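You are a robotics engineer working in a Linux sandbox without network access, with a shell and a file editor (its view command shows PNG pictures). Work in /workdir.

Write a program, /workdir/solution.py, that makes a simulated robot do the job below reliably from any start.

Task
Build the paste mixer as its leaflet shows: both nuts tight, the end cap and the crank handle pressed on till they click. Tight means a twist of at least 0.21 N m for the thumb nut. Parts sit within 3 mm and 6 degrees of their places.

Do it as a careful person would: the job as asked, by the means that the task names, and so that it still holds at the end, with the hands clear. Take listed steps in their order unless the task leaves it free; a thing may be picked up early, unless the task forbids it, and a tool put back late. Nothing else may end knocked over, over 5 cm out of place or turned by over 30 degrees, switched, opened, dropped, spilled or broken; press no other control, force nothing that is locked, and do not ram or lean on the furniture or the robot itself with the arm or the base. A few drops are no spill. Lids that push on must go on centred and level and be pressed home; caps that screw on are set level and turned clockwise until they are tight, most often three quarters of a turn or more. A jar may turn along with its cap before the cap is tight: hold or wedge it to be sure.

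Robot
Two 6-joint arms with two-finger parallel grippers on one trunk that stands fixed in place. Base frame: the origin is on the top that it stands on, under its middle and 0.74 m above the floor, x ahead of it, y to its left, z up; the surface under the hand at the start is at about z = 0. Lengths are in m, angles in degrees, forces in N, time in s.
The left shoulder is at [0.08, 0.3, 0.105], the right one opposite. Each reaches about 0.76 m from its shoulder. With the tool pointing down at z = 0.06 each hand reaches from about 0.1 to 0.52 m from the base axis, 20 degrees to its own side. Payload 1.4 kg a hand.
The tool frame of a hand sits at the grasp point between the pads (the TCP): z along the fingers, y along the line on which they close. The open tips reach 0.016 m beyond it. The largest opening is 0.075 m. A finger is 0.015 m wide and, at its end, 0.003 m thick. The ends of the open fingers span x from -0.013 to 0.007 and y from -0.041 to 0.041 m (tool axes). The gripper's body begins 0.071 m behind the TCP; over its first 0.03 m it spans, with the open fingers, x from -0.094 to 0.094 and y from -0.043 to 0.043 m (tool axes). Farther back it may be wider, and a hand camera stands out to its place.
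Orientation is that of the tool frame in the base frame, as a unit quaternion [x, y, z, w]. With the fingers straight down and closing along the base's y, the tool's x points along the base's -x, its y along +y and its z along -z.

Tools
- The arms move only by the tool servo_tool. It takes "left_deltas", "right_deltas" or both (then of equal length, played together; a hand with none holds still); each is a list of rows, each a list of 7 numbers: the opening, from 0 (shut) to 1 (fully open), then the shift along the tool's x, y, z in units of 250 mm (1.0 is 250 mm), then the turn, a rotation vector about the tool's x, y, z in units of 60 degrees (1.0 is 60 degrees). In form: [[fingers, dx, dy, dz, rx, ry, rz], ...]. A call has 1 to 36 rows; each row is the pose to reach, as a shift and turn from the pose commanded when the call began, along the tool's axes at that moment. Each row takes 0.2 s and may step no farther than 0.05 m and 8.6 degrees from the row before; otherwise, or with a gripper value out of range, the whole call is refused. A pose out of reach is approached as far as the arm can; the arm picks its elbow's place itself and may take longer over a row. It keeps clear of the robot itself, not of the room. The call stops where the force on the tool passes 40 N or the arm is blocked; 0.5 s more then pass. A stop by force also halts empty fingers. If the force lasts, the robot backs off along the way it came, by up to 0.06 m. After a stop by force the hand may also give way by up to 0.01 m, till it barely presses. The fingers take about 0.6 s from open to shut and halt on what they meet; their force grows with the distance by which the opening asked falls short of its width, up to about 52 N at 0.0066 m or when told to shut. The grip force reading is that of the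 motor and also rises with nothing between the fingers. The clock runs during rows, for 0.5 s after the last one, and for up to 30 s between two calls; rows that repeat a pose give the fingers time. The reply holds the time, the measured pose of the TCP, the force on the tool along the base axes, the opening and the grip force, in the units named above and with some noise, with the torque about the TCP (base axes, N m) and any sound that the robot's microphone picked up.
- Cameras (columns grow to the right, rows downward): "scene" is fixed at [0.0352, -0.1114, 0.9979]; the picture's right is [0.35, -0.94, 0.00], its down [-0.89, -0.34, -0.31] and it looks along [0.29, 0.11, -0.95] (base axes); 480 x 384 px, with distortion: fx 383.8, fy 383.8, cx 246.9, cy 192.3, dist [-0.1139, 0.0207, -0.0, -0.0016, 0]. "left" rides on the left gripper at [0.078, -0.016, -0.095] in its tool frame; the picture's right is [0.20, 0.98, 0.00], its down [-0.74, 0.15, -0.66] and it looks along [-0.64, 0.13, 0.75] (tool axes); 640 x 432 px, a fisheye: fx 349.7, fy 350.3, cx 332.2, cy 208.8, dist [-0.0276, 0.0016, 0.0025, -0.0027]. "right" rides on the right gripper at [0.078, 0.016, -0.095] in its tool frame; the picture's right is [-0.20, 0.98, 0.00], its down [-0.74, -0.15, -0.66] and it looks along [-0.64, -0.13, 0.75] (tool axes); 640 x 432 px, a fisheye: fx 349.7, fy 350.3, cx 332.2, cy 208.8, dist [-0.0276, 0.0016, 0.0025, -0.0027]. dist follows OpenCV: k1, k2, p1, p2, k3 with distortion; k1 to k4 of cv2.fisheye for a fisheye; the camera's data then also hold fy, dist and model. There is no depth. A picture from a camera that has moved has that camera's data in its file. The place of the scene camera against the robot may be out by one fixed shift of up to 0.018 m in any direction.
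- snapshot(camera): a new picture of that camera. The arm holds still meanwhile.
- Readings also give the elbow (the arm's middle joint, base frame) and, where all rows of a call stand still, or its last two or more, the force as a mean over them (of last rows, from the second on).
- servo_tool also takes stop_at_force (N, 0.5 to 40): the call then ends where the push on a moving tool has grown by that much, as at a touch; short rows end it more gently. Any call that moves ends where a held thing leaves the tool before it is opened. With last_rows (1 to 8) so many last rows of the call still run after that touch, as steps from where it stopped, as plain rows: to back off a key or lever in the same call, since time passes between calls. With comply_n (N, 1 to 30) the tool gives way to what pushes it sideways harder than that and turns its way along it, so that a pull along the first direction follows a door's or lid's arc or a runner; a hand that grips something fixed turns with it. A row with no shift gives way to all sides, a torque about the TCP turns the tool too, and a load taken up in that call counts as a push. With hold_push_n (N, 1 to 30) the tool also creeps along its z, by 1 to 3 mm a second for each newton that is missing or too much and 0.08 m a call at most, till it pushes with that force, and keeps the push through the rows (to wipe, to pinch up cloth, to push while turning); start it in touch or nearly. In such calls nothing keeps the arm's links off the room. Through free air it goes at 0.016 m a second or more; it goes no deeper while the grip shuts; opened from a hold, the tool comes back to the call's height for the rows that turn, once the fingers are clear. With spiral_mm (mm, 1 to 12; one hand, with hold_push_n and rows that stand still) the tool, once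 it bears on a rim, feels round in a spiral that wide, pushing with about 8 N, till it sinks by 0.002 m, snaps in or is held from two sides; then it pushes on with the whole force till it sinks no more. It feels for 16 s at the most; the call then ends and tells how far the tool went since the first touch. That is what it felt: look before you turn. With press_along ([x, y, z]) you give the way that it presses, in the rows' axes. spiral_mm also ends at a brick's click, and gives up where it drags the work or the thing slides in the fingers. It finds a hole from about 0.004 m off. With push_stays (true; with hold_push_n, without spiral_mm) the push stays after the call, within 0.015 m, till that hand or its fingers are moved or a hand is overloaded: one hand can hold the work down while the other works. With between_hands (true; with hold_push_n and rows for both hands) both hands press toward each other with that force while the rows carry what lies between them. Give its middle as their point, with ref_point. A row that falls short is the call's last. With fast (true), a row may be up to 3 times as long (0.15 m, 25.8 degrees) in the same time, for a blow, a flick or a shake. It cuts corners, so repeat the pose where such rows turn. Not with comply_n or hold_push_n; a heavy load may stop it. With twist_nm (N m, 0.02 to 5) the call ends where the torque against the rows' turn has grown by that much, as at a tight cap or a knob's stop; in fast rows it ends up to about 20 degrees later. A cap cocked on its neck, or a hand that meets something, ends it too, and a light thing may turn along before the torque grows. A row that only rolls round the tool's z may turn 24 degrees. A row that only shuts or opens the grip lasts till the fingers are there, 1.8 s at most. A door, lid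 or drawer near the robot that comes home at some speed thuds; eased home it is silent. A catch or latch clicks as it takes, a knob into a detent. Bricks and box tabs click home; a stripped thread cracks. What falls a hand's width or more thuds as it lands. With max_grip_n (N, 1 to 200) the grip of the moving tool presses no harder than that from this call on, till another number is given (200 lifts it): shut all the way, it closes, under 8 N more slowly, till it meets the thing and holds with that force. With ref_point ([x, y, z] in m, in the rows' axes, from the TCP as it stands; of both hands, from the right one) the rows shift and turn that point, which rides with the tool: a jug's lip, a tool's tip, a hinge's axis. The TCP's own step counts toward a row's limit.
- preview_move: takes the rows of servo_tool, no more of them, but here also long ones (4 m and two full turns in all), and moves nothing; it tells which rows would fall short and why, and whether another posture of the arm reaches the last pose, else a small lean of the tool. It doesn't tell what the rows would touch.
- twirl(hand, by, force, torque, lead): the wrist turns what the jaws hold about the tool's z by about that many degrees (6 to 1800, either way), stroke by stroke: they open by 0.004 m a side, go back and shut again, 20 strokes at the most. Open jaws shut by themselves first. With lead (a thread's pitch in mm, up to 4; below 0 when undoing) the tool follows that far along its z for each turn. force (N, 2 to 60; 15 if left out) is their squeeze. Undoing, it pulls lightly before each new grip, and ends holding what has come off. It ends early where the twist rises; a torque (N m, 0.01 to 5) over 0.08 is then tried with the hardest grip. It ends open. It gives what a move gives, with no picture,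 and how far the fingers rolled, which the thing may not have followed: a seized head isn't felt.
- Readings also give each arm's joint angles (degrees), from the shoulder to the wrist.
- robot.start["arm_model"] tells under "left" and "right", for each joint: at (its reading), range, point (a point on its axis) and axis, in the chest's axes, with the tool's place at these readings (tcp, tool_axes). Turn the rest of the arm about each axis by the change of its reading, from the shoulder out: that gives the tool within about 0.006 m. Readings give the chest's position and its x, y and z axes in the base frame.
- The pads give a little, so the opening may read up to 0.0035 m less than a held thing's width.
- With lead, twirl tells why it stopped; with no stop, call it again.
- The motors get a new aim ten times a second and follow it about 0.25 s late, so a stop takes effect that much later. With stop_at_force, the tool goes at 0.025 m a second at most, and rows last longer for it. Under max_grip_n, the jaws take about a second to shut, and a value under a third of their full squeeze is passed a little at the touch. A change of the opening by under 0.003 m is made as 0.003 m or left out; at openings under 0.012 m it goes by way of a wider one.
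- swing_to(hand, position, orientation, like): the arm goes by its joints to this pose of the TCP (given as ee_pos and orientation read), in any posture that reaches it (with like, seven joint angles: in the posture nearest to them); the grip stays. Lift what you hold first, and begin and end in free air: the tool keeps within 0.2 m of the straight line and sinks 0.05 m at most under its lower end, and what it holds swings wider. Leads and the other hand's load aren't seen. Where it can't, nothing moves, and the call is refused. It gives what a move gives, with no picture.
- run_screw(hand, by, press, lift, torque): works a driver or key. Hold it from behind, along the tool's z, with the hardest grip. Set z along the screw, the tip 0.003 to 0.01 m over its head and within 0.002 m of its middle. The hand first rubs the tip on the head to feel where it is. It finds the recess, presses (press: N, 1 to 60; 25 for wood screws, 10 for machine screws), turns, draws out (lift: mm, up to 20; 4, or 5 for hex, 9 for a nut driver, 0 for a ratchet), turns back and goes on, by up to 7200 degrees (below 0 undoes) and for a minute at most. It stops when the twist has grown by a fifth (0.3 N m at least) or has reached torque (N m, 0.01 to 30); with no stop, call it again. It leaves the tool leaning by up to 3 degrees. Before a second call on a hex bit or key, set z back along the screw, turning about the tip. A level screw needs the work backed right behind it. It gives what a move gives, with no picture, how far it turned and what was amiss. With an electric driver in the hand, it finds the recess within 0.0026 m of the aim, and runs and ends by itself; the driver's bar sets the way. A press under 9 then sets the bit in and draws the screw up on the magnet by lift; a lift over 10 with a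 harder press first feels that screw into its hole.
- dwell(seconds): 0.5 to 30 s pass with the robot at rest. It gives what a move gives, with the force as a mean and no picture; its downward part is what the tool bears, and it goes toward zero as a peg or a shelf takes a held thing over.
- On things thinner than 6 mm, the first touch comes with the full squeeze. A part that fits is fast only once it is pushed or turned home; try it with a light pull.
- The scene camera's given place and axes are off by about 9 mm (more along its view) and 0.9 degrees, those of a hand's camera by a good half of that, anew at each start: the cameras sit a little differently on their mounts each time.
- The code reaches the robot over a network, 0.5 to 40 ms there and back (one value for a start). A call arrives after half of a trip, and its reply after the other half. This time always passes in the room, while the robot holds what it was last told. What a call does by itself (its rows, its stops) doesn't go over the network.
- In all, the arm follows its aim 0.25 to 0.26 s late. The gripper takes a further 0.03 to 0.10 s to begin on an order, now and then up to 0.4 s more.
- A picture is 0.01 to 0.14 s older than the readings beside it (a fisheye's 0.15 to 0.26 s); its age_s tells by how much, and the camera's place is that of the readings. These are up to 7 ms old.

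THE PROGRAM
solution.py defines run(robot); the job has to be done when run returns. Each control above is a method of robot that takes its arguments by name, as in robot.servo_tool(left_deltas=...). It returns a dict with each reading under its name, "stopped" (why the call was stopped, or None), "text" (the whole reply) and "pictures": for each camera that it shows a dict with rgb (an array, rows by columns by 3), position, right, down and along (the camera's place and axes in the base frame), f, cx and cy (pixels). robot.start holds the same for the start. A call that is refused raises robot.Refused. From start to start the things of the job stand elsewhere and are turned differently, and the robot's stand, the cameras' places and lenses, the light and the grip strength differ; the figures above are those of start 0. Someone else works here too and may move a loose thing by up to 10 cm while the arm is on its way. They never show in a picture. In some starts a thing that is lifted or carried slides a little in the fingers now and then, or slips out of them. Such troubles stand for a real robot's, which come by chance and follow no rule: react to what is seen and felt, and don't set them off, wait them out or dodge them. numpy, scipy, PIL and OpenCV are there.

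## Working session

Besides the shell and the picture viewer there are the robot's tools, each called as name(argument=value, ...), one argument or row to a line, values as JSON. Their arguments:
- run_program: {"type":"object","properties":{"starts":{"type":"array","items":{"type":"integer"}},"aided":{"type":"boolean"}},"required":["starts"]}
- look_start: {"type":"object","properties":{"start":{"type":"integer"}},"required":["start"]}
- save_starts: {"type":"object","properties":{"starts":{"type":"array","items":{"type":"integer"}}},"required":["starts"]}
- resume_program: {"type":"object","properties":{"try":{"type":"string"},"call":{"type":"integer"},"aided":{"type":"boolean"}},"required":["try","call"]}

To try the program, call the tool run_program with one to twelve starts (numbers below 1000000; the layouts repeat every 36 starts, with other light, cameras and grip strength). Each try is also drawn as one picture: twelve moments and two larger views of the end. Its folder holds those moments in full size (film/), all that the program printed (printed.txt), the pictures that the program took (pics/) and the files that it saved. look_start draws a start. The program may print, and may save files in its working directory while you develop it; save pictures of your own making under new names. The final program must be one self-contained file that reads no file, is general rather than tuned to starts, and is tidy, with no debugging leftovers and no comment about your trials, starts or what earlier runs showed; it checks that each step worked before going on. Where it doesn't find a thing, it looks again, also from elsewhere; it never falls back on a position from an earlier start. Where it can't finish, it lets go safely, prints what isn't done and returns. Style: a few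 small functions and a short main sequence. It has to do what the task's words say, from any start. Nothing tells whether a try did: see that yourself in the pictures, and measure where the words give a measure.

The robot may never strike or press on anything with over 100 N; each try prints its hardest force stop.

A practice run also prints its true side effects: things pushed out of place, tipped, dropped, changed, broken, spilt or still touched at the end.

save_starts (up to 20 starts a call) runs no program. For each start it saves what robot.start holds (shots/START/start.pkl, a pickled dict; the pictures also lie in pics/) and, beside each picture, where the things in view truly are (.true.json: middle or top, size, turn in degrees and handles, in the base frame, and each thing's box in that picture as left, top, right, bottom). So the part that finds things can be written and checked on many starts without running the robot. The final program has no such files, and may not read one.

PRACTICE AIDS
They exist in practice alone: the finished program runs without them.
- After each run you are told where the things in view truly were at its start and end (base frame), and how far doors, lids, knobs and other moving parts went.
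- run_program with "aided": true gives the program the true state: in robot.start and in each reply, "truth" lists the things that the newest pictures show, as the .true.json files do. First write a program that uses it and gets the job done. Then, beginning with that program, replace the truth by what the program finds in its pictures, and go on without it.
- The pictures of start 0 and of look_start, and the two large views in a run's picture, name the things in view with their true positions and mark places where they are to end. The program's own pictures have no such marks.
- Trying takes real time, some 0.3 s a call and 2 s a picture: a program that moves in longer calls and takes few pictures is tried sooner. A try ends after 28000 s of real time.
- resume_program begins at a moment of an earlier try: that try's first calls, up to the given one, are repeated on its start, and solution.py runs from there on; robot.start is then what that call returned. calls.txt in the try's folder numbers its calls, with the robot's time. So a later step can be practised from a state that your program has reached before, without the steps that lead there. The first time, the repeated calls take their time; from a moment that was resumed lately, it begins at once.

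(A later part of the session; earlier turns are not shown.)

```bash
cd /workdir && ls bak && cat src/80_skills.py
```

```text
final_046.py
final_050.py
final_052.py
final_053.py
final_056.py
src_023
src_024
src_026
src_027
src_029
src_031
src_035
src_036
src_037
src_038
src_039
src_045
src_046
src_050
src_051
src_053
src_056
# ---------------------------------------------------------------- handling

TIGHT = 0.33
TWISTS = {"small gear": [0, -5, 5, -29, 29, -12, 12, -21, 21, -40, 40], "crank": [0, -3, 3, -7, 7, -14, 14, -22, 22]}


class Seat:
    """Where a part belongs on another one (mm), how far it slides down to there, and how many turns of it fit."""

    def __init__(self, parent, x, z, depth, ways=24, phase=0):
        self.parent, self.depth, self.ways, self.part = parent, depth * MM, ways, None
        self.local, self.clicks = pose([x * MM, 0, z * MM], turn(2, phase * DEG)), parent.world.clicks

    @property
    def pose(self):
        return self.parent.pose @ self.local

    @property
    def clicked(self):
        return self.parent.world.clicks > self.clicks

    def turns(self, ways=None):
        return self.pose @ spin(np.linspace(0, 2 * np.pi, ways or self.ways, endpoint=False))

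    def offset(self, part):
        return (inv(self.pose) @ part.pose)[:3, 3]

    def guides(self, part):
        return self.offset(part)[2] < self.depth - 6 * MM

    def hand(self, part, height, skew=np.eye(4)):
        """The hand's pose that holds the part so high above the seat."""
        return self.pose @ rise(height) @ skew @ inv(part.local)


def approach(arm, part, held, opening):
    """Brings the open fingers round the part, looking at it on the way down. Returns the grip."""
    arm.other.park()
    arm.opening = opening
    arm.travel(arm.reading_for(rise(40 * MM) @ part.pose @ held))
    for height, doubt, least in ((35 * MM, 3, 0.4), (12 * MM, 1, 0.2)):
        arm.glide(rise(height) @ part.pose @ held)
        arm.expect_at(rise(height) @ part.pose @ held)
        look(arm)
        part.loosen(spread([doubt, doubt, 0], [0, 0, doubt * (part.name not in ROUND or lies(part.pose))]), pose(part.centre))
        share = match(arm.view, part, 0.4)[0]
        note("  seen %.2f" % share)  #DEV
        if share < least and not part.trusted:
            arm.lift(40 * MM - height)
            find(part)
            raise Setback("the %s was not where it had been seen" % part.name)
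        if part.name in GEARS:
            T = part.pose @ held
            sight_square(arm.view, part)
            held = inv(part.pose) @ T
    arm.settle(rise(2 * MM) @ part.pose @ held, 1.0 * MM)
    arm.glide(part.pose @ held)
    arm.expect_at(part.pose @ held)
    look(arm)
    match(arm.view, part)
    return held


def grasp(arm, part):
    part.attach(arm.hand)
    arm.load, part.handled, part.fitted, part.trusted = part, True, False, False
    arm.glide(opening=0, max_grip_n=200)


def pick(arm, part, held, aside):
    """Grips the part, which the pads draw to their middle, and lifts it."""
    width, shift = GRIPS[part.name][0] * MM, pose([0, aside, 0])
    held = approach(arm, part, held @ shift, width + 11 * MM + 2 * abs(aside)) @ inv(shift)
    part.local = part.local @ held @ shift @ inv(held)
    arm.way_back = part.pose, inv(held)
    grasp(arm, part)
    note("gripped", part.name, "width %.1f" % (arm.width / MM), "off", show(inv(held) @ inv(part.local))[:3], err(part))  #DEV
    if arm.width > width + 5 * MM:
        let_go(arm)
        find(part)
        raise Setback("the fingers met something wider than the " + part.name)
    part.loosen(spread([1, 3, 1], [2, 2, 2]) * (1 + abs(aside) / (15 * MM)), arm.pads)
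    part.tie(arm.hand, arm.hand.pose @ inv(held), spread([99, 0.5, 99], [3, 99, 9]), arm.pads)
    if part.name == "bowl":
        part.local = inv(held)
    arm.lift(40 * MM)
    check_load(arm)


def check_load(arm):
    """Checks that the part is still in the fingers and looks how. Returns how well the mixer matched."""
    part = arm.load
    before = part.local  #DEV
    mixer = look(arm)
    if arm.empty:
        raise Setback("the %s is not in the fingers" % part.name)
    part.loosen(spread(0.2, 0.4), arm.pads)
    share = 1 if part.name == "bowl" else track(arm.view, [part], {part: spread([3, 0.3, 3], [1, 8, 1])}, arm.pads)
    note("  held %.2f" % share, show(pose(-PAD) @ part.local @ inv(before) @ pose(PAD)), "w %.1f mixer %.2f" % (arm.width / MM, mixer), err(part))  #DEV
    if share < (0.1 if part.name == "small gear" else 0.3) or arm.width > (GRIPS[part.name][0] + 3) * MM:
        raise Setback("the %s sits badly in the fingers" % part.name)
    return mixer


def sight_seat(arm, seat):
    """Looks at the held part and at what it goes on."""
    if check_load(arm) < 0.25:
        find_mixer(arm)
        raise Setback("the mixer was not where it had been seen")
    if seat.parent.name == "crank":
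        sight_crank(arm.view, seat)
    elif seat.parent.name not in FRAMEWORK:
        seat.parent.loosen(spread([0.3, 0.3, 0], 0.3))
        track(arm.view, [seat.parent], {seat.parent: spread([1.5, 1.5, 0.3], [2, 2, 4 * (seat.parent.name not in ROUND)])})
    if seat.parent.name not in FRAMEWORK: note("  parent %.2f" % match(arm.view, seat.parent, 9)[0], show(seat.parent.local), err(seat.parent))  #DEV


def line_up(arm, part, seat):
    """Brings the held part just above the mouth of its seat."""
    if part.name == "beater":
        edgewise = arm.width > 8.4 * MM
        part.recast(part.pose @ spin(wrapped(heading(part.local[1]) + edgewise * np.pi / 4, np.pi / 2)))
    cost, _, goal = best_carry(arm, part, None, seat.turns(), seat.depth, inv(part.local))
    if cost > 10 and part.name in ROUND:
        goal = best_carry(arm, part, None, seat.turns(120), seat.depth, inv(part.local))[2]
    if goal is None:
        raise Setback("the %s cannot reach its place in this grip" % part.name)
    seat.local = inv(seat.parent.pose) @ goal
    for clearance in (10 * MM, 20 * MM):
        arm.travel(arm.reading_for(seat.hand(part, seat.depth + clearance + part.sway)))
        for height, within in ((6 * MM + part.sway, 1.2 * MM), (3 * MM, 0.6 * MM)):
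            arm.glide(seat.hand(part, seat.depth + height))
            sight_seat(arm, seat)
            arm.settle(seat.hand(part, seat.depth + height), within)
        note("  lined up", seat.offset(part) / MM)  #DEV
        if norm(seat.offset(part)[:2]) < 8 * MM:
            return
        arm.lift(25 * MM)
    raise Setback("something keeps the %s from its place" % part.name)


def sink(arm, part, seat, skew):
    """Lowers the held part till it bears on something, and returns its height above the seat."""
    while True:
        goal = max(seat.offset(part)[2] - 8 * MM, -6 * MM)
        arm.glide(seat.hand(part, goal, skew), pace=3.5 * MM)
        height = seat.offset(part)[2]
        if height - goal > 5.5 * MM or height < 0 or arm.empty:
            note("  sunk", seat.offset(part) / MM, "skew", show(skew)[[0, 1, 5]], arm.reply[arm.side + "_force"], err(part))  #DEV
            return height


def rub(arm, part, seat, skew):
    """Slides the held part to and fro on what it bears on, from corner to corner, till it drops."""
    start, force = seat.offset(part), 1.2
    T = seat.hand(part, start[2] - MM, skew)
    for angle in np.radians([45, 233, 37, 135, 323, 127, 280, 80, 190, 0]):
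        arm.glide(arm.leaning(T, seat.pose[:3, :3] @ turn(2, angle) @ [force, 0, -2]), pace=4 * MM)
        note("   rub", show(inv(seat.pose) @ part.pose))  #DEV
        shift = seat.offset(part) - start
        if shift[2] < -2 * MM:
            return True
        force = min(force * (1.25 if norm(shift) < 3 * MM else 0.8), 2.5)
    return False


def skews(arm, part, seat):
    """What to try in turn: a square is twisted, and anything else shifted along the line of sight, which is least sure."""
    if part.name in TWISTS:
        return spin(np.radians(TWISTS[part.name]))
    shifts = [0, 2.5, 4.5, -2, 1, 6, 3.5, -4] if part.name == "beater" else [0, 0, 1.5, -1.5, 2.5, -2.5]
    return pose(-np.outer(shifts, unit(seat.offset(arm.camera) * [1, 1, 0])) * MM)


def ease_down(arm, part, seat, floor):
    """Lowers the held part onto its seat; where it catches, it is rubbed about, then lifted and tried afresh."""
    lowest_catch = {"beater": 3.2, "cover": 4}.get(part.name, 6)
    for tries, skew in enumerate(skews(arm, part, seat)):
        if tries:
            height = seat.offset(part)[2]
            above = (height if seat.guides(part) else max(height, seat.depth)) + 3.5 * MM
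            T = seat.hand(part, above, skew)
            if slack(arm.reading_for(T)) < 0 or arm.room(T, laden=False) < -MM:
                continue
            arm.lead = np.zeros(6)
            arm.lift(above - height + MM)
            part.loosen(spread([1, 0.2, 1], [1, 3, 1]), arm.pads)
            sight_seat(arm, seat)
            arm.settle(seat.hand(part, above, skew), 0.8 * MM)
        while sink(arm, part, seat, skew) > floor + min(2.5 + tries, lowest_catch) * MM and not arm.empty:
            if seat.guides(part):
                skew = pose(seat.offset(part) * [0.8, 0.8, 0], skew[:3, :3])
            if not rub(arm, part, seat, skew):
                break
        else:
            return
    raise Setback("the %s does not go down" % part.name)


def let_go(arm):
    part = arm.load
    arm.lead = np.zeros(6)
    arm.glide(arm.hand.pose)
    part.attach(arm.world)
    arm.load = None
    arm.lift(35 * MM, opening=max(GRIPS[part.name][0] * MM, arm.width) + 7 * MM)


def set_down(arm, T):
    """Puts the held part on the table."""
    part = arm.load
    arm.travel(arm.reading_for(rise(30 * MM) @ T @ inv(part.local)))
    for height in range(12, -7, -3):
        arm.glide(rise(height * MM) @ T @ inv(part.local))
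        if (part.pose - T)[2, 3] > (height + 4) * MM:
            break
    let_go(arm)
    lay(part, T, 3, 5)
    match(arm.snap(), part)


def put_aside(arm, part):
    """Puts the held part on a free spot, or failing that back where it was taken."""
    for rest in RESTS[part.name]:
        rolls = rest @ spin(np.arange(12 if lies(rest) else 1) * np.pi / 6)
        stop = best_carry(arm, part, None, resting_places(part, rolls, 400), 30 * MM, inv(part.local))[2]
        if stop is not None:
            return set_down(arm, stop)
    source, part.local = arm.way_back
    set_down(arm, source)


def fetch(part, seat):
    """Picks the part up in a grip that reaches its seat, by way of the table if need be. Returns the arm."""
    for _ in range(4):
        arm, held, aside, stop = plan_carry(part, seat.turns(), seat.depth)
        pick(arm, part, held, aside)
        if stop is None:
            return arm
        set_down(arm, stop)
    raise Setback("the %s cannot be brought to its place" % part.name)


def insert(part, seat, floor=0.0):
    """Slides the part onto its seat. Returns the arm, its fingers still shut."""
    arm = fetch(part, seat)
    try:
        line_up(arm, part, seat)
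        ease_down(arm, part, seat, floor)
    except Setback:
        dropped_onto_seat = arm.empty and norm(seat.offset(part)[:2]) < 5 * MM
        would_hook_the_deck = part.name == "beater" and norm(seat.offset(part)) < 20 * MM
        if not (dropped_onto_seat or would_hook_the_deck):
            raise
    if part.name == "handle" and not seat.clicked:
        look(arm)
        sight_crank(arm.view, seat)
    if norm(seat.offset(part)[:2]) > 9 * MM:
        raise Setback("the %s has gone down beside its place" % part.name)
    return arm


def confirm(arm, part, seat, floor=0.0):
    """Looks whether the part sits on its seat, or so high above it at most."""
    part.attach(seat.parent)
    part.local = rise(min(floor - seat.offset(part)[2], 0)) @ part.local
    part.loosen(spread(0.5, 0.5))
    jolt = spread([1.5, 1.5, 3], [2, 2, 4 * (part.name not in ROUND)])
    if look(arm) < 0.25:
        find_mixer(arm)
    if part.name == "handle":
        sight_crank(arm.view, seat, part)
    share = track(arm.view, [part], {part: jolt})
    if share < 0.45:
        views = views_of(arm, pivot(part, part.pose)[:3, 3], 0.24, 3, [part])
        share = np.mean([track(view, [part], {part: 2 * jolt}) for view in views] or 0)
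        arm.world.now()
    elif part.name in SQUARES:
        sight_square(arm.view, part)
    note("FITTED", part.name, "%.2f" % share, show(inv(seat.pose) @ part.pose), err(part))  #DEV
    if share < 0.35 and not part.fitted:
        find(part)
        raise Setback("the %s has not stayed in its place" % part.name)
    if norm(seat.offset(part)[:2]) > 8 * MM or norm(seat.offset(part)) > floor + 8 * MM:
        raise Setback("the %s is not quite home" % part.name)
    if floor == 0:
        part.loosen(spread([0, 0, 0.5], [0.5, 0.5, 0]))
        part.tie(seat.parent, seat.pose, spread([0.6, 0.6, 0.2], [0.3, 0.3, 99]))
    part.fitted = True


def fit(part, seat, floor=0.0):
    arm = insert(part, seat, floor)
    let_go(arm)
    confirm(arm, part, seat, floor)


def nudge(bowl, seat):
    """Pushes the bowl's rim in small steps, till the fingers are where the rim belongs."""
    arm, T = plan_nudge(bowl, seat)
    out, aim = unit((moved(T, PAD)[0] - seat.pose[:3, 3]) * [1, 1, 0]), norm(seat.offset(bowl)) + MM
    beside = pose((aim + 7 * MM) * out) @ T
    arm.other.park()
    arm.opening = 0
    arm.travel(arm.reading_for(rise(25 * MM) @ beside))
    arm.settle(beside, 1.5 * MM)
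    look(arm)
    while aim > -12 * MM:
        arm.glide(pose(aim * out) @ T, pace=2 * MM)
        short = (arm.pads - T @ pose(PAD))[:3, 3] @ out
        note("   push %.1f %.1f" % (aim / MM, short / MM))  #DEV
        if short < 0.3 * MM:
            break
        aim -= np.clip(0.7 * short, 0.6 * MM, 2 * MM)
    arm.glide(beside, rise(25 * MM) @ beside)
    arm.glide(opening=30 * MM)


def centre_bowl(bowl, seat, within=2.2 * MM):
    """The ring leaves the bowl too much play, so it is checked from above and nudged till it is in the middle."""
    for tries in range(8):
        sight_bowl(bowl, seat, within)
        note("   RIM", seat.offset(bowl) / MM, err(bowl))  #DEV
        if norm(seat.offset(bowl)) < within:
            return
        nudge(bowl, seat)
        within = (1.4 + tries / 6) * MM
    raise Setback("the bowl does not come to rest in the middle")


def fit_bowl(bowl, seat):
    arm = fetch(bowl, seat)
    line_up(arm, bowl, seat)
    arm.settle(seat.hand(bowl, 1.5 * MM), 0.5 * MM)
    let_go(arm)
    confirm(arm, bowl, seat)
    centre_bowl(bowl, seat, 1.3 * MM)


def off_post(crank):
    """The turn that brings the crank over the post, which bears it when the handle is pressed on."""
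    return heading((inv(crank.pose) @ crank.world.all("base")[0].pose)[:3, 0])


def fit_crank(crank, seat):
    """Leaves the crank over the post. It droops within its play."""
    arm = insert(crank, seat)
    arm.glide(rise(MM) @ crank.pose @ spin(off_post(crank)) @ inv(crank.local))
    seat.parent.local = seat.parent.local @ spin(heading((inv(seat.pose) @ crank.pose)[:3, 0]))
    let_go(arm)
    confirm(arm, crank, seat)
    for body in (seat.parent, crank):
        body.local = body.local @ spin(2 * DEG, 1)
    crank.loosen(spread([0.6, 0.6, 0.2], [1, 1.5, 2]))


def spin_down(arm, nut, seat, held):
    """Spins the nut down in a grip that slips once it bears. Returns the twist that reads while it runs free."""
    drags = []
    for count in range(170 // (len(held) - 1)):
        stroke = seat.pose @ rise(np.clip(seat.offset(nut)[2], 0, 8 * MM)) @ held
        if count % 4 == 0:
            arm.settle(stroke[0], 1.5 * MM)
            look(arm)
            nut.loosen(spread([0.2, 0.2, 2], 0))
            match(arm.view, nut)
        arm.glide(*stroke[1:], opening=0, max_grip_n=30, fast=True)
        drags.append(arm.reply[arm.side + "_moment"][2])
        arm.glide(*stroke[-2::-1], opening=44 * MM, fast=True)
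        if drags[-1] > min(np.median(drags), 0.1) + 0.15 and seat.offset(nut)[2] < 4.5 * MM:
            break
    note("  drags", drags, seat.offset(nut) / MM, err(nut))  #DEV
    return min(np.percentile(drags, 30), 0.12)


def tighten(arm, seat, held, free):
    """Turns the nut on slowly in a firm grip. Tells whether its twist has become enough."""
    for _ in range(12):
        arm.glide(seat.pose @ held, opening=44 * MM)
        twists = [free]
        for angle in np.radians(np.arange(4, 41, 4)):
            arm.glide(seat.pose @ spin(-angle) @ held, opening=0, max_grip_n=200)
            twists.append(arm.reply[arm.side + "_moment"][2])
            note("  tighten %.2f" % twists[-1], (inverse(arm.aim) - arm.reading)[3:] / DEG, [t["yaw"] for t in D.truth if t["name"] == "thumb nut"])  #DEV
            if np.mean(twists[-2:]) - free > TIGHT:
                return True
    return False


def screw_on(nut, seat):
    if not nut.fitted:
        fit(nut, seat, 9 * MM)
    arm, held = plan_stroke(nut, seat)
    arm.other.park()
    arm.opening = 44 * MM
    arm.travel(arm.reading_for(seat.pose @ rise(35 * MM) @ held[0]))
    tight = tighten(arm, seat, held[len(held) // 2 - 1], spin_down(arm, nut, seat, held))
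    arm.glide(arm.hand.pose, rise(35 * MM) @ arm.hand.pose, opening=44 * MM)
    nut.fitted = tight
    confirm(arm, nut, seat, 0 if tight else 9 * MM)
    if not tight:
        raise Setback("the nut does not get tight")


def bear_down(arm, seat):
    """Presses straight down, harder and harder, till something clicks or the hand slips."""
    T = arm.hand.pose
    for force in range(3, 40, 3):
        sunk = np.clip((arm.hand.pose - T)[2, 3], -10 * MM, 0)
        stopped = arm.glide(arm.leaning(rise(sunk) @ T, -force * UP), pace=4 * MM)
        shift = (arm.hand.pose - T)[:3, 3]
        note("  press", force, shift / MM, arm.reply[arm.side + "_force"], [(t["centre"][2], t["yaw"], t["tilt"]) for t in D.truth if t["name"] in ("crank arm", "crank handle", "end cap")])  #DEV
        if stopped or seat.clicked or norm(shift) > 12 * MM:
            break
    arm.glide(arm.hand.pose)


def press(part, seat):
    """Sets the shut fingertips on top of the part and presses it home."""
    arm, T = plan_press(part)
    spot = (T - part.pose)[:3, 3]
    arm.other.park()
    arm.opening = 30 * MM
    arm.travel(arm.reading_for(rise(20 * MM) @ T))
    look(arm)
    part.loosen(spread(0.7, 0))
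    match(arm.view, part)
    note("  aim", (part.pose[:3, 3] + spot - T[:3, 3]) / MM, "%.2f" % match(arm.view, part, 9)[0])  #DEV
    T = pose(part.pose[:3, 3] + spot, T[:3, :3])
    arm.glide(rise(8 * MM) @ T, opening=0)
    arm.settle(rise(4 * MM) @ T, 0.8 * MM)
    arm.glide(T)
    bear_down(arm, seat)
    arm.glide(rise((T - arm.hand.pose)[2, 3] + 3 * MM) @ arm.hand.pose, rise(20 * MM) @ T)
    arm.glide(opening=30 * MM)
    if not seat.clicked:
        arm.blocked.append(T)
    part.fitted = seat.clicked
    confirm(arm, part, seat, 3 * MM)


def press_on(part, seat):
    """Starts the part on its pin, then presses it till it clicks."""
    if not part.fitted:
        fit(part, seat, 3 * MM)
    if not seat.clicked:
        if part.name == "handle" and abs(off_post(seat.parent)) > 5 * DEG:
            set_crank(part, seat)
        press(part, seat)
    if not seat.clicked:
        raise Setback("the %s has not clicked" % part.name)


def set_crank(handle, seat):
    """Pressing the handle wedges the crank askew within its play. A light pull sets it level and over the post again."""
    arm, T = plan_pull(handle)
    crank, handle.trusted = seat.parent, True
    approach(arm, handle, inv(handle.pose) @ T, 36 * MM)
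    arm.glide(opening=0, max_grip_n=15)
    tilts("before")  #DEV
    arm.glide(crank.pose @ spin(off_post(crank)) @ spin(-7 * DEG, 1) @ inv(crank.pose) @ arm.hand.pose, pace=2 * MM)
    tilts("pulled")  #DEV
    arm.lift(35 * MM, opening=36 * MM)
    confirm(arm, handle, seat)
```

```bash
cd /workdir && cat src/65_plan.py src/90_main.py
```

```text
# ---------------------------------------------------------------- choosing grips

TIPS = np.array([[7.3, 0, 15.7], [-3.8, 0, 15.7], [-16, 0, 2]]) * MM
GRIPS = {"long sleeve": (20, 41), "short sleeve": (20, 17), "bush": (18, 8.4), "drive gear": (18, 33),
         "small gear": (20, 19.2), "nut": (29.5, 10.5), "cap": (18, 9.7), "beater": (13, 74), "handle": (29, 20),
         "crank": (22, 8.4), "deck": (54, 1), "cover": (44, 1), "bowl": (17, 47.5)}
ENDWAYS = {"beater": (57, 11.7), "handle": (15, -1)}
CRANK_PIN = np.array([THROW, 0, 22]) * MM


def pointing(place, azimuth, tilt):
    """Hand poses with the pads at a place; the fingers lean from straight down toward the azimuth."""
    return pose(place, turn(2, azimuth) @ turn(1, -tilt) @ np.diag([-1.0, 1, -1])) @ pose(-PAD)


def grips(part, T):
    """Ways to hold the part where it rests at T, as hand poses in the part's frame."""
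    width, height = np.array(GRIPS[part.name]) * MM
    tilts = np.radians(np.arange(-40, 61, 5) + RANDOM.uniform(-5, 5))[:, None]
    around = np.radians(np.arange(0, 360, 15) + RANDOM.uniform(0, 15))
    if lies(T):
        spot = T @ pose(CRANK_PIN if part.name == "crank" else height * UP)
        rolls = spot @ spin(np.radians([0, -20, 20])) @ inv(spot)
        hands = rolls[:, None, None] @ pointing(spot[:3, 3], heading(T[:3, 2]) + np.array([0, np.pi]), tilts)
    elif part.name == "bowl":
        rims = T @ spin(around) @ pose([0, 55.5 * MM, height], turn(0, -16 * DEG))
        hands = rims[:, None, None] @ pointing(0 * UP, np.array([0, np.pi]), tilts[6:15:2]) @ pose([6 * MM, 0, 11 * MM])
    elif part.name in ("deck", "cover"):
        places = [[x * MM, 0, height + z * MM] for x in range(-45, 46, 15) for z in (0, 6)]
        hands = T @ pointing(np.array(places)[:, None, None], np.array([0, np.pi]), tilts[2:19:2])
    elif part.name == "crank":
        places = [[x * MM, 0, height] for x in (4, 4, 14, 14)] + len(around) * [CRANK_PIN]
        hands = T @ pointing(np.array(places), np.r_[0, np.pi, 0, np.pi, around], tilts[2:19:2])
    else:
        hands = pointing(moved(T, height * UP)[0], around, tilts[2::2])
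    hands = hands.reshape(-1, 4, 4)
    pad = moved(hands, PAD)[:, 0, 2]
    tip = moved(hands, TIPS)[..., 2].min(1)
    roll = np.abs(hands[:, 2, 1]) * lies(T)
    lowest = moved(T, part.points)[:, 2].min()
    floor = lowest * (lowest > 13 * MM and part.name not in FRAMEWORK)
    held = inv(T) @ rise(np.maximum(pad - 7.2 * MM, floor + 1.2 * MM + roll * (width / 2 + 7 * MM)) - tip) @ hands
    if lies(T):
        balls = hand_balls(width)
        held = held[(part.solids[0].gap(moved(held, balls[:, :3])) > balls[:, 3] - MM).all(1)]
    if part.name in ENDWAYS:
        z, out = np.array(ENDWAYS[part.name]) * MM
        hands = pose([0, out, z], turn(0, -np.pi / 2)) @ pointing(0 * UP, np.array([0, np.pi]), 0)
        held = np.vstack([held, *(spin(around)[:, None] @ hands)])
    return held


def poorness(part, T, held):
    """How ill each grip suits fitting the part: askew, far from its middle, or with no sight of the mixer."""
    place, sight = moved(held, PAD)[:, 0], held[:, 2, :3] @ [-0.64, 0, 0.75]
    cost = (np.arccos(-held[:, 2, 2].clip(-1, 1)) / (45 * DEG)) ** 2 + 6 * np.maximum(sight + 0.3, 0)
    if lies(T):
        cost += 10 * np.abs((T @ held)[:, 2, 1]) + 10 * np.abs(held[:, 2, 1])
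    if part.name in ("deck", "cover"):
        cost += (place[:, 0] / (35 * MM)) ** 2 + place[:, 2] / (8 * MM)
    if part.name == "crank":
        cost += (place[:, 0] / (14 * MM)) ** 2
    if part.name == "handle":
        cost += 60 * np.maximum(-sight - 0.88, 0)
    return cost


def strain(arm, T, lifts):
    """How awkward it is for the arm to hold the hand at each pose and at the given heights above it."""
    q = arm.reading_for(rise(np.array(lifts))[:, None] @ T)
    spare = slack(q).min(0)
    cost = 0.5 * np.exp(-spare / (8 * DEG)) + ((q[0, :, 4:] / np.radians([60, 150])) ** 2).sum(1)
    return np.where(spare > DEG, cost + 8 * (spare < 4 * DEG) + np.exp(-fold(q).min(0) / (10 * MM)), np.inf)


def crowding(arm, T, width, ignore):
    """How close the hand comes to other things on its way down to each pose."""
    gap = arm.room(rise(np.array([3, 18, 38]) * MM)[:, None] @ T, width, (arm.other.hand, *arm.other.fingers, *ignore), False)
    cost = 3 * np.exp(-gap / (3.5 * MM)).sum(0) + 8 * (gap.min(0) < 2.5 * MM)
    for blocked in arm.blocked if len(T) else []:
        cost += 8 * np.exp(-np.sum((to_twist(inv(blocked) @ T) / spread(50, 25)) ** 2, 1))
    return np.where(gap.min(0) > -3 * MM, cost, np.inf)


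def best_carry(arm, part, T, goals, lift, held=None, aside=0.0):
    """The cheapest way for an arm to take the part from T to one of the goals: cost, grip and goal."""
    width, best = GRIPS[part.name][0] * MM, (np.inf, None, None)
    if held is None:
        held = grips(part, T)
        hands = T @ held @ pose([0, aside, 0])
        cost = poorness(part, T, held) + strain(arm, hands, [0, 40 * MM])
        cost[np.abs(aside * hands[:, 2, 1]) > 3 * MM] = np.inf
        good = np.argsort(cost)[:min(np.isfinite(cost).sum(), 200)]
        held, cost = held[good], cost[good] + crowding(arm, hands[good], width + 11 * MM + 2 * abs(aside), [part])
    else:
        held, cost = held[None], np.zeros(1)
    hands = (goals[:, None] @ held).reshape(-1, 4, 4)
    cost = np.tile(cost, len(goals)) + strain(arm, hands, [-10 * MM, lift + 10 * MM + part.sway])
    order = np.argsort(cost)[:min((cost < 60).sum(), 900)]
    while len(order) and cost[order[0]] + 5 < best[0]:
        batch, order = order[:60], order[60:]
        total = cost[batch] + crowding(arm, hands[batch], width + 7 * MM, [part])
        if total.min() < best[0]:
            goal, grip = divmod(batch[total.argmin()], len(held))
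            best = total.min(), held[grip], goals[goal]
    return best


def resting_places(part, rests, count):
    """Poses for the part on bare table, well clear of everything else."""
    world = part.world
    free = cv2.distanceTransform(np.uint8(world.bare & ~taken(world, [part])), cv2.DIST_L2, 5) * CELL
    cells = np.argwhere((free > 35 * MM) & (np.abs(MAP_X[:, None] - 0.32) < 0.18) & (np.abs(MAP_Y - 0.05) < 0.5))
    cells = cells[RANDOM.integers(len(cells), size=10 * count)]
    places = pose(np.c_[MAP_X[cells[:, 0]], MAP_Y[cells[:, 1]], 0 * cells[:, 0]], turn(2, RANDOM.uniform(0, 7, len(cells))))
    places = places @ np.array(rests)[RANDOM.integers(len(rests), size=len(places))]
    cells = np.int32((moved(places, part.points)[..., :2] - [MAP_X[0], MAP_Y[0]]) / CELL)
    return places[free[cells[..., 0], cells[..., 1]].min(1) > 22 * MM][:count]


def plan_carry(part, goals, lift):
    """Arm and grip for the next carry, how far aside the hand comes down, and the stop on the table if one is needed."""
    arms, T = part.world.arms, part.pose
    plans = [(*best_carry(arm, part, T, goals, lift)[:2], None, arm, 0.0) for arm in arms]
    rests = part.rests[:2] if lies(T) else part.rests[:1] if T[2, 2] > 0 else part.rests[1:2]
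    for k, stop in enumerate(resting_places(part, rests, 200)):
        if min(plan[0] for plan in plans) < 5 + k / 6:
            break
        aside = RANDOM.uniform(-1, 1) * min(32 - GRIPS[part.name][0] / 2, 24) * MM * (k > 10) * (k % 2)
        stops = stop @ spin(np.arange(8 if part.name in ROUND and not (lies(stop) and lies(T)) else 1) * np.pi / 4)
        first = min(((*best_carry(arm, part, T, stops, 30 * MM, None, aside), arm) for arm in arms), key=lambda plan: plan[0])
        if np.isfinite(first[0]):
            second = min(best_carry(arm, part, stop, goals, lift)[0] for arm in arms)
            plans.append((0.4 * first[0] + min(second, 30) + 2 + abs(aside) / (12 * MM), *first[1:], aside))
    cost, held, stop, arm, aside = min(plans, key=lambda plan: plan[0])
    note("plan", part.name, arm.side, "cost %.1f" % cost, "" if stop is None else "stop", len(plans), "tilt", None if held is None else round(np.arccos(-held[2, 2]) / DEG), "aside %.0f" % (aside / MM))  #DEV
    if not np.isfinite(cost):
        find(part)
        raise Setback("no grip reaches the " + part.name)
    return arm, held, aside, stop


def cheapest(world, hands, cost, task):
    """The arm and the hand pose that do a task at the least cost."""
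    costs = np.array([cost(arm) for arm in world.arms])
    side, index = np.unravel_index(costs.argmin(), costs.shape)
    note(task, world.arms[side].side, "cost %.1f" % costs.min(), "tilt", round(np.arccos(-hands[index, 2, 2]) / DEG))  #DEV
    if not np.isfinite(costs.min()):
        raise Setback("no hand can " + task)
    return world.arms[side], hands[index]


def plan_nudge(bowl, seat):
    """The arm and the hand pose with which the back of the shut fingers has best pushed the bowl to its seat."""
    rims = seat.pose @ spin(np.radians(np.arange(0, 360, 6))) @ pose([0, 60.3 * MM, 44 * MM])
    hands = rims[:, None, None] @ pointing(0 * UP, np.array([0, np.pi]), np.radians(np.arange(-20, 41, 15))[:, None])
    hands = hands[unit((rims - seat.pose)[:, :2, 3]) @ unit((bowl.pose - seat.pose)[:2, 3]) > 0.3].reshape(-1, 4, 4)
    aslant = norm(unit(moved(inv(seat.pose) @ hands, PAD)[:, 0, :2]) - unit(seat.offset(bowl)[:2]), axis=1)
    cost = lambda arm: strain(arm, hands, [0, 30 * MM]) + crowding(arm, hands, 0, [bowl]) + 10 * aslant**2
    return cheapest(bowl.world, hands, cost, "shift the bowl")


def plan_stroke(nut, seat):
    """The arm and the hand poses, about the upright nut, of the best clockwise stroke."""
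    plans = []
    for arm in nut.world.arms:
        for tilt in range(0, 51, 5):
            held = pointing(11.5 * MM * UP, np.radians(np.arange(360, -360, -10)), tilt * DEG)
            hands = seat.pose @ held
            awkward, close = strain(arm, hands, [0, 35 * MM]), crowding(arm, rise(-3 * MM) @ hands, 44 * MM, [nut])
            awkward[1:][np.abs(np.diff(arm.reading_for(hands)[:, 5])) > 1] = np.inf
            for count in range(5, 22, 2):
                cost = sliding_window_view(awkward, count).mean(1) + sliding_window_view(close, count).max(1) / 3
                plans.append((cost.min() + (tilt / 30) ** 2 + 50 / count, arm, held[cost.argmin():][:count:2]))
    cost, arm, held = min(plans, key=lambda plan: plan[0])
    note("stroke", arm.side, "cost %.1f" % cost, "tilt", round(np.arccos(-held[0, 2, 2]) / DEG), "degrees", 20 * len(held) - 20)  #DEV
    if not np.isfinite(cost):
        raise Setback("no hand can turn the nut")
    return arm, held


def plan_press(part):
    """The arm and the hand pose that best set the shut fingertips on top of the part."""
    top = moved(part.pose, part.size[2] * UP)[0]
    if part.name == "handle":
        top -= 4 * MM * part.parent.pose[:3, 0]
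    hands = pointing(top, np.radians(np.arange(0, 360, 15)), np.radians(np.arange(10, 51, 5))[:, None]).reshape(-1, 4, 4)
    hands[:, :3, 3] += top - moved(hands, TIPS[0])[:, 0]
    bend = lambda arm: np.array([norm(lead_for(q, 25 * UP)[3:]) for q in arm.reading_for(hands)]) / (6 * DEG)
    cost = lambda arm: strain(arm, hands, [-15 * MM, 25 * MM]) + crowding(arm, hands, 30 * MM, [part]) + bend(arm) ** 2
    return cheapest(part.world, hands, cost, "press the " + part.name)


def plan_pull(handle):
    """The arm and the hand pose that best grip the fitted handle, across the crank."""
    azimuths = heading(handle.parent.pose[:3, 0]) + np.radians(np.add.outer([0, 180], np.arange(-45, 46, 15))).ravel()
    hands = pointing(moved(handle.pose, 22 * MM * UP)[0], azimuths, np.radians(np.arange(-20, 61, 5))[:, None]).reshape(-1, 4, 4)
    askew = (hands[:, :3, 1] @ handle.parent.pose[:3, 0]) ** 2 + poorness(handle, handle.pose, inv(handle.pose) @ hands)
    cost = lambda arm: strain(arm, hands, [0, 40 * MM]) + crowding(arm, hands, 36 * MM, [handle]) + askew
    return cheapest(handle.world, hands, cost, "pull the handle")
# ---------------------------------------------------------------- the job

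def steps(world):
    """The leaflet: each part, how it goes on, and where."""
    base, deck, drive, crank = (world.all(name)[0] for name in ("base", "deck", "drive gear", "crank"))
    for x in (-POST, POST):
        yield "long sleeve", fit, Seat(base, x, 16, 115)
    ring = Seat(base, 0, 16, 10)
    yield "bowl", fit_bowl, ring
    yield "deck", fit, Seat(base, 0, 72, 59, ways=1)
    yield "bush", fit, Seat(deck, PIN, 6, 20)
    for x, phase in ((-BEARING, 0), (BEARING, 15)):
        yield "beater", fit, Seat(deck, x, -50, 56, ways=12, phase=phase)
    yield "drive gear", fit, Seat(deck, PIN, 14, 12, ways=4)
    for beater in sorted(world.all("beater"), key=lambda body: norm(body.centre - drive.centre)):
        yield "small gear", fit, Seat(beater, 0, 64, 18.5, ways=4)
    for x in (-POST, POST):
        yield "short sleeve", fit, Seat(base, x, 78, 53)
    yield "cover", fit, Seat(base, 0, 108, 47, ways=1)
    for x in (-POST, POST):
        yield "nut", screw_on, Seat(base, x, 113, 18)
    drive.recast(max(drive.pose @ spin(np.arange(4) * np.pi / 2), key=lambda T: T[:3, 0] @ base.pose[:3, 0]))
    yield "crank", fit_crank, Seat(drive, 0, 49, 20, ways=1)
    yield "cap", press_on, Seat(drive, 0, 59, 10)
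    pin = Seat(crank, THROW, 10, 20)
    yield "handle", press_on, pin
    yield "handle", set_crank, pin
    yield "bowl", centre_bowl, ring


def free_hands(world):
    """Puts down what a hand still holds, or looks for it if it has fallen."""
    for arm in world.arms:
        part = arm.load
        if part and arm.empty:
            arm.load = None
            part.attach(world)
            find(part)
        elif part:
            put_aside(arm, part)
            find(part)
        elif not arm.opening:
            arm.glide(opening=44 * MM)


def persist(action, *arguments, tries=10):
    """Does something, afresh after each setback. Tells whether it got done."""
    for _ in range(tries):
        try:
            action(*arguments)
            return True
        except Setback as trouble:
            print("Setback:", trouble)
            note("SETBACK", trouble)  #DEV
    return False


def install(world, name, skill, seat):
    """One step of the leaflet, with the nearest loose part of its kind."""
    free_hands(world)
    if not seat.part:
        loose = [body for body in world.all(name) if not body.fitted]
        seat.part = min(loose, key=lambda body: (not body.known, norm(body.centre - seat.pose[:3, 3])))
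    if not seat.part.known:
        find(seat.part)
    skill(seat.part, seat)


def withdraw(world):
    free_hands(world)
    for arm in world.arms:
        arm.park()


def assemble(world):
    """Returns what is left undone, if anything."""
    first = resume(world)  #DEV
    if first < 0 and not any(persist(survey, world, stray, tries=1) for stray in (0, 8, 8)):
        return "everything"
    for k, (name, skill, seat) in enumerate(steps(world)):
        if k < first: continue  #DEV
        checkpoint(world, k, name)  #DEV
        if not persist(install, world, name, skill, seat):
            return "the %s and all that follows it" % name
    return None


def new_world(robot):
    """The robot and the parts, all still to be found. The side wall counts as near till it has been seen."""
    world = World()
    for side in ("left", "right"):
        add_obstacle(world, FOOT, Arm(world, robot, side).root)
    add_obstacle(world, TRUNK)
    world.wall = add_obstacle(world, WALL, pose([0.3, 0.42, 0]) @ spin(np.pi / 2))
    for name, solids in SHAPES.items():
        for _ in range(1 + (name in PAIRS)):
            Body(world, name, solids)
    return world


def run(robot):
    world = new_world(robot)
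    undone = assemble(world)
    persist(withdraw, world)
    print("Not done: %s." % undone if undone else "The paste mixer is built.")
```

```bash
cd /workdir && ls dev && cat dev/build.py && sed -n 1,200p dev/hooks.py 2>/dev/null; ls runs 2>/dev/null | tail -30
```

```text
a1.py
a2.py
a3.py
an.py
b68.py
balls.py
base0.py
basetrack.py
batch.py
build.py
bw.py
cal1.py
cal2.py
cal3.py
capx.py
collect.py
crop.py
crop2.py
deckg.py
dims.py
dk.py
e1.py
e10.py
e11.py
e2.py
e3.py
e4.py
e5.py
e6.py
e7.py
e8.py
e9.py
ed.py
fake.py
ff.py
final.py
fing.py
fing2.py
fitdims.py
fitdims2.py
g82.py
g82b.py
hc.py
hc2.py
hole.py
hooks.py
hp.py
hs.py
inv.py
jolts.py
kin.py
label.py
lagdeck.py
lagy.py
lastpics.py
le.py
le2.py
leaf2.py
light.py
lk.py
mont.py
mv.py
near.py
nf.py
off.py
pl.py
pp.py
pq.py
pt.py
seen.py
sh.py
sh18.py
sq0.py
sq1.py
st.sh
stat.py
strokes.py
sum.py
sun.py
sv.py
svall.sh
t1.py
t2.py
t3.py
t4.py
t5.py
t6.py
t7.py
t8.py
t9.py
vis.py
why.py
x1.py
x2.py
"""build.py [stop=N] [from=runs/X:step] [extra=file]"""
import sys,glob,base64,re
o=dict(a.split('=') for a in sys.argv[1:])
s='\n\n'.join(open(f).read() for f in sorted(glob.glob('/workdir/src/*.py')))
if 'extra' in o:s+='\n'+open(o['extra']).read()
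res=None
if o.get('from','').endswith(':20'):
    import pickle
    call,_,_,blob=pickle.load(open(o['from'][:-3]+'/shots.pkl','rb'))[-1];res=(20,base64.b64encode(blob).decode(),call);print('call',call)
elif 'from' in o:
    run,k=o['from'].split(':');call=int(re.search(r'\[(\d+)\] === STEP %s '%k,open(run+'/out.txt').read())[1])
    res=(int(k),base64.b64encode(open(run+'/cp%02d.bin'%int(k),'rb').read()).decode(),call);print('resume',run,'call',call)
open('/workdir/solution.py','w').write(s+open('/workdir/dev/hooks.py').read()+'STOP=%s\nLIMIT=%s\nRESUME=%r\n'%(o.get('stop',99),o.get('limit',2700),res))


# ---- dev hooks
import pickle, time, base64, zlib, io, traceback
np.set_printoptions(precision=1, suppress=True, linewidth=200, legacy='1.25')
class D: f=None; calls=0; t=0; shots=[]; world=None; truth={}; t0=time.time(); robot=None
def show(T): return to_twist(T)*np.r_[[1e3]*3,[1/DEG]*3]
def note(*a):
    if D.f is None: D.f=open('out.txt','w')
    print('[%d]'%D.calls,' '.join(' '.join(str(x) for x in a).split()),file=D.f,flush=True)
class Spy:
    def __init__(s,r): s.r=r; s.start=r.start; s.Refused=r.Refused
    def __getattr__(s,name):
        def call(**kw):
            o=getattr(s.r,name)(**kw); D.calls+=1; D.t=o.get('t',D.t)
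            ex=[(k,v) for k,v in o.items() if 'reach' in k or 'sound' in k or 'heard' in k or 'micro' in k]
            if 'click' in o.get('text','') or 'thud' in o.get('text','') or 'crack' in o.get('text',''): ex=ex or o['text'][-200:]
            if o.get('stopped') or ex: note('  !!',name,str(o.get('stopped'))[:110],ex or '')
            if time.time()-D.t0>LIMIT: note('LIMIT'); raise KeyboardInterrupt
            if o.get('truth'):
                D.truth=o['truth'];ts={t['name']:t for t in D.truth}
                if 'mixer base' in ts and 'mixer bowl' in ts:
                    b,c=ts['mixer base'],ts['mixer bowl'];v=np.r_[(np.array(c['centre'])-b['centre'])[:2]/MM,c['yaw']/2,np.array(b['centre'][:2])/MM]
                    if norm(v[:2])<9 and c['centre'][2]<.042 and np.abs(v-getattr(D,'bowl',0)).max()>.9: D.bowl=v;note('  BOWL',v[:2],c['yaw'],v[3:],b['yaw'],b['tilt'])
            return o
        return call
class Pk(pickle.Pickler):
    def persistent_id(s,o):
        if isinstance(o,Spy): return 'robot'
        if isinstance(o,type) and globals().get(o.__name__) is o and o.__name__!='Rotation': return 'class '+o.__name__
        if isinstance(o,View): return 'none'
        if isinstance(o,list):
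            for k,v in SHAPES.items():
                if o is v: return 'shape '+k
class Upk(pickle.Unpickler):
    def persistent_load(s,p):
        return D.robot if p=='robot' else None if p=='none' else SHAPES[p[6:]] if p[:5]=='shape' else globals()[p[6:]]
_sinit=Solid.__init__
Solid.__getstate__=lambda s:s.args
_SC={}
def _sset(s,st):
    key=pickle.dumps(st)
    if key not in _SC: _sinit(s,*st[0],**st[1]); _SC[key]=vars(s)
    vars(s).update(_SC[key])
Solid.__setstate__=_sset
def dumps(w): b=io.BytesIO(); Pk(b).dump(w); return zlib.compress(b.getvalue(),1)
def loads(b):
    w=Upk(io.BytesIO(zlib.decompress(b))).load()
    for a in w.arms: vars(a).setdefault('blocked',[])
    for a in w.bodies: vars(a).setdefault('trusted',False); vars(a).setdefault('handled',False); vars(a).setdefault('sway',0.06*max(a.size[0]-.1,0))
    return w
def checkpoint(world,k,name):
    note('=== STEP',k,name,'t %.0f real %.0f cpu %.0f'%(D.t,time.time()-D.t0,time.process_time()))
    open('cp%02d.bin'%k,'wb').write(dumps(world))
    if k>=STOP: raise KeyboardInterrupt
def resume(world):
    if not RESUME: return -1
    w=loads(base64.b64decode(RESUME[1])); vars(world).update(vars(w)); world.world=world
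    for f in world.frames:
        f.world=world
        if f.parent is w: f.parent=world
    for a in world.arms:
        a.world=world
        if a.side+'_ee_pos' in D.robot.start: a.read(D.robot.start)
    D.calls=RESUME[2]
    return RESUME[0]
_vi=View.__init__
def _vinit(s,arm,picture):
    _vi(s,arm,picture); s.call=D.calls
    if D.robot: D.shots.append((D.calls,arm.side,{k:v for k,v in picture.items() if k!='rgb'},dumps(arm.world)))
View.__init__=_vinit
_run=run
def run(robot):
    D.robot=Spy(robot); D.t0=time.time()
    try: _run(D.robot); tilts('end')
    except KeyboardInterrupt: pass
    except Exception: note(traceback.format_exc()); raise
    finally:
        note('END t %.0f real %.0f cpu %.0f'%(D.t,time.time()-D.t0,time.process_time())); pickle.dump(D.shots,open('shots.pkl','wb')); pickle.dump(D.plays,open('plays.pkl','wb'))
NAMES={'mixer base':'base','mixer bowl':'bowl','gear deck':'deck','gear cover':'cover','crank arm':'crank','thumb nut':'nut','crank handle':'handle','end cap':'cap'}
def err(part):
    """belief minus truth, in the mixer base's axes"""
    if not D.truth: return ''
    base=part.world.all('base')[0]
    for t in D.truth:
        if t['name'] in('mixer base','base'): D.base=pose([*t['centre'][:2],0],turn(2,(t['yaw']%180-180)*DEG))
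    c=[t for t in D.truth if NAMES.get(t['name'],t['name'])==part.name]
    if not c or not hasattr(D,'base'): return '| -'
    me=moved(inv(base.pose),part.centre)[0];d=lambda t:me-moved(inv(D.base),np.array(t['centre']))[0]
    t=min(c,key=lambda t:norm(d(t)));R=(inv(base.pose)@part.pose)[:3,:3]
    s='| err %s tilt %.0f/%d'%(d(t)/MM,np.arccos(min(R[2,2],1))/DEG,t['tilt'])
    if part.name not in ROUND or part.name=='beater': s+=' dyaw %.0f'%(wrapped(heading(R[:,0])-t['yaw']*DEG+heading(D.base[:3,0]),np.pi/2)/DEG)
    return s
def tilts(label,names=('drive gear','crank','cap','handle','bowl')):
    if not D.truth: return
    old=D.truth;D.robot.snapshot(camera='scene');ts={NAMES.get(t['name'],t['name']):t for t in D.truth};D.truth=old
    if 'base' in ts: D.base=pose([*ts['base']['centre'][:2],0],turn(2,(ts['base']['yaw']%180-180)*DEG))
    note('TILTS',label,*['%s %s %d;'%(n,moved(inv(D.base),np.array(t['centre']))[0]/MM,t['tilt']) for n,t in ts.items() if n in names and (t['centre'][2]>.03) or n in GRIPS and 2<t['tilt']<45])
D.plays=[]
_play=Arm.play
def _p(s,path,**o):
    r=_play(s,path,**o);D.plays.append((D.calls,s.side,inverse(s.aim),s.reading,np.r_[s.reply[s.side+'_force'],s.reply[s.side+'_moment']],r,s.reply['text']));return r
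Arm.play=_p
_inst=install
def install(world,name,skill,seat):
    if RESUME and not seat.part and all(b.fitted for b in world.all(name)): seat.part=world.all(name)[0]
    _inst(world,name,skill,seat)
055_start458
055_start460
056_start473
056_start474
056_start475
056_start476
056_start477
056_start478
056_start479
056_start480
056_start481
056_start482
056_start483
056_start484
057_start485
057_start486
057_start487
057_start488
057_start489
057_start490
057_start491
057_start492
057_start493
057_start494
057_start495
057_start496
058_start474
058_start482
058_start485
058_start496
```

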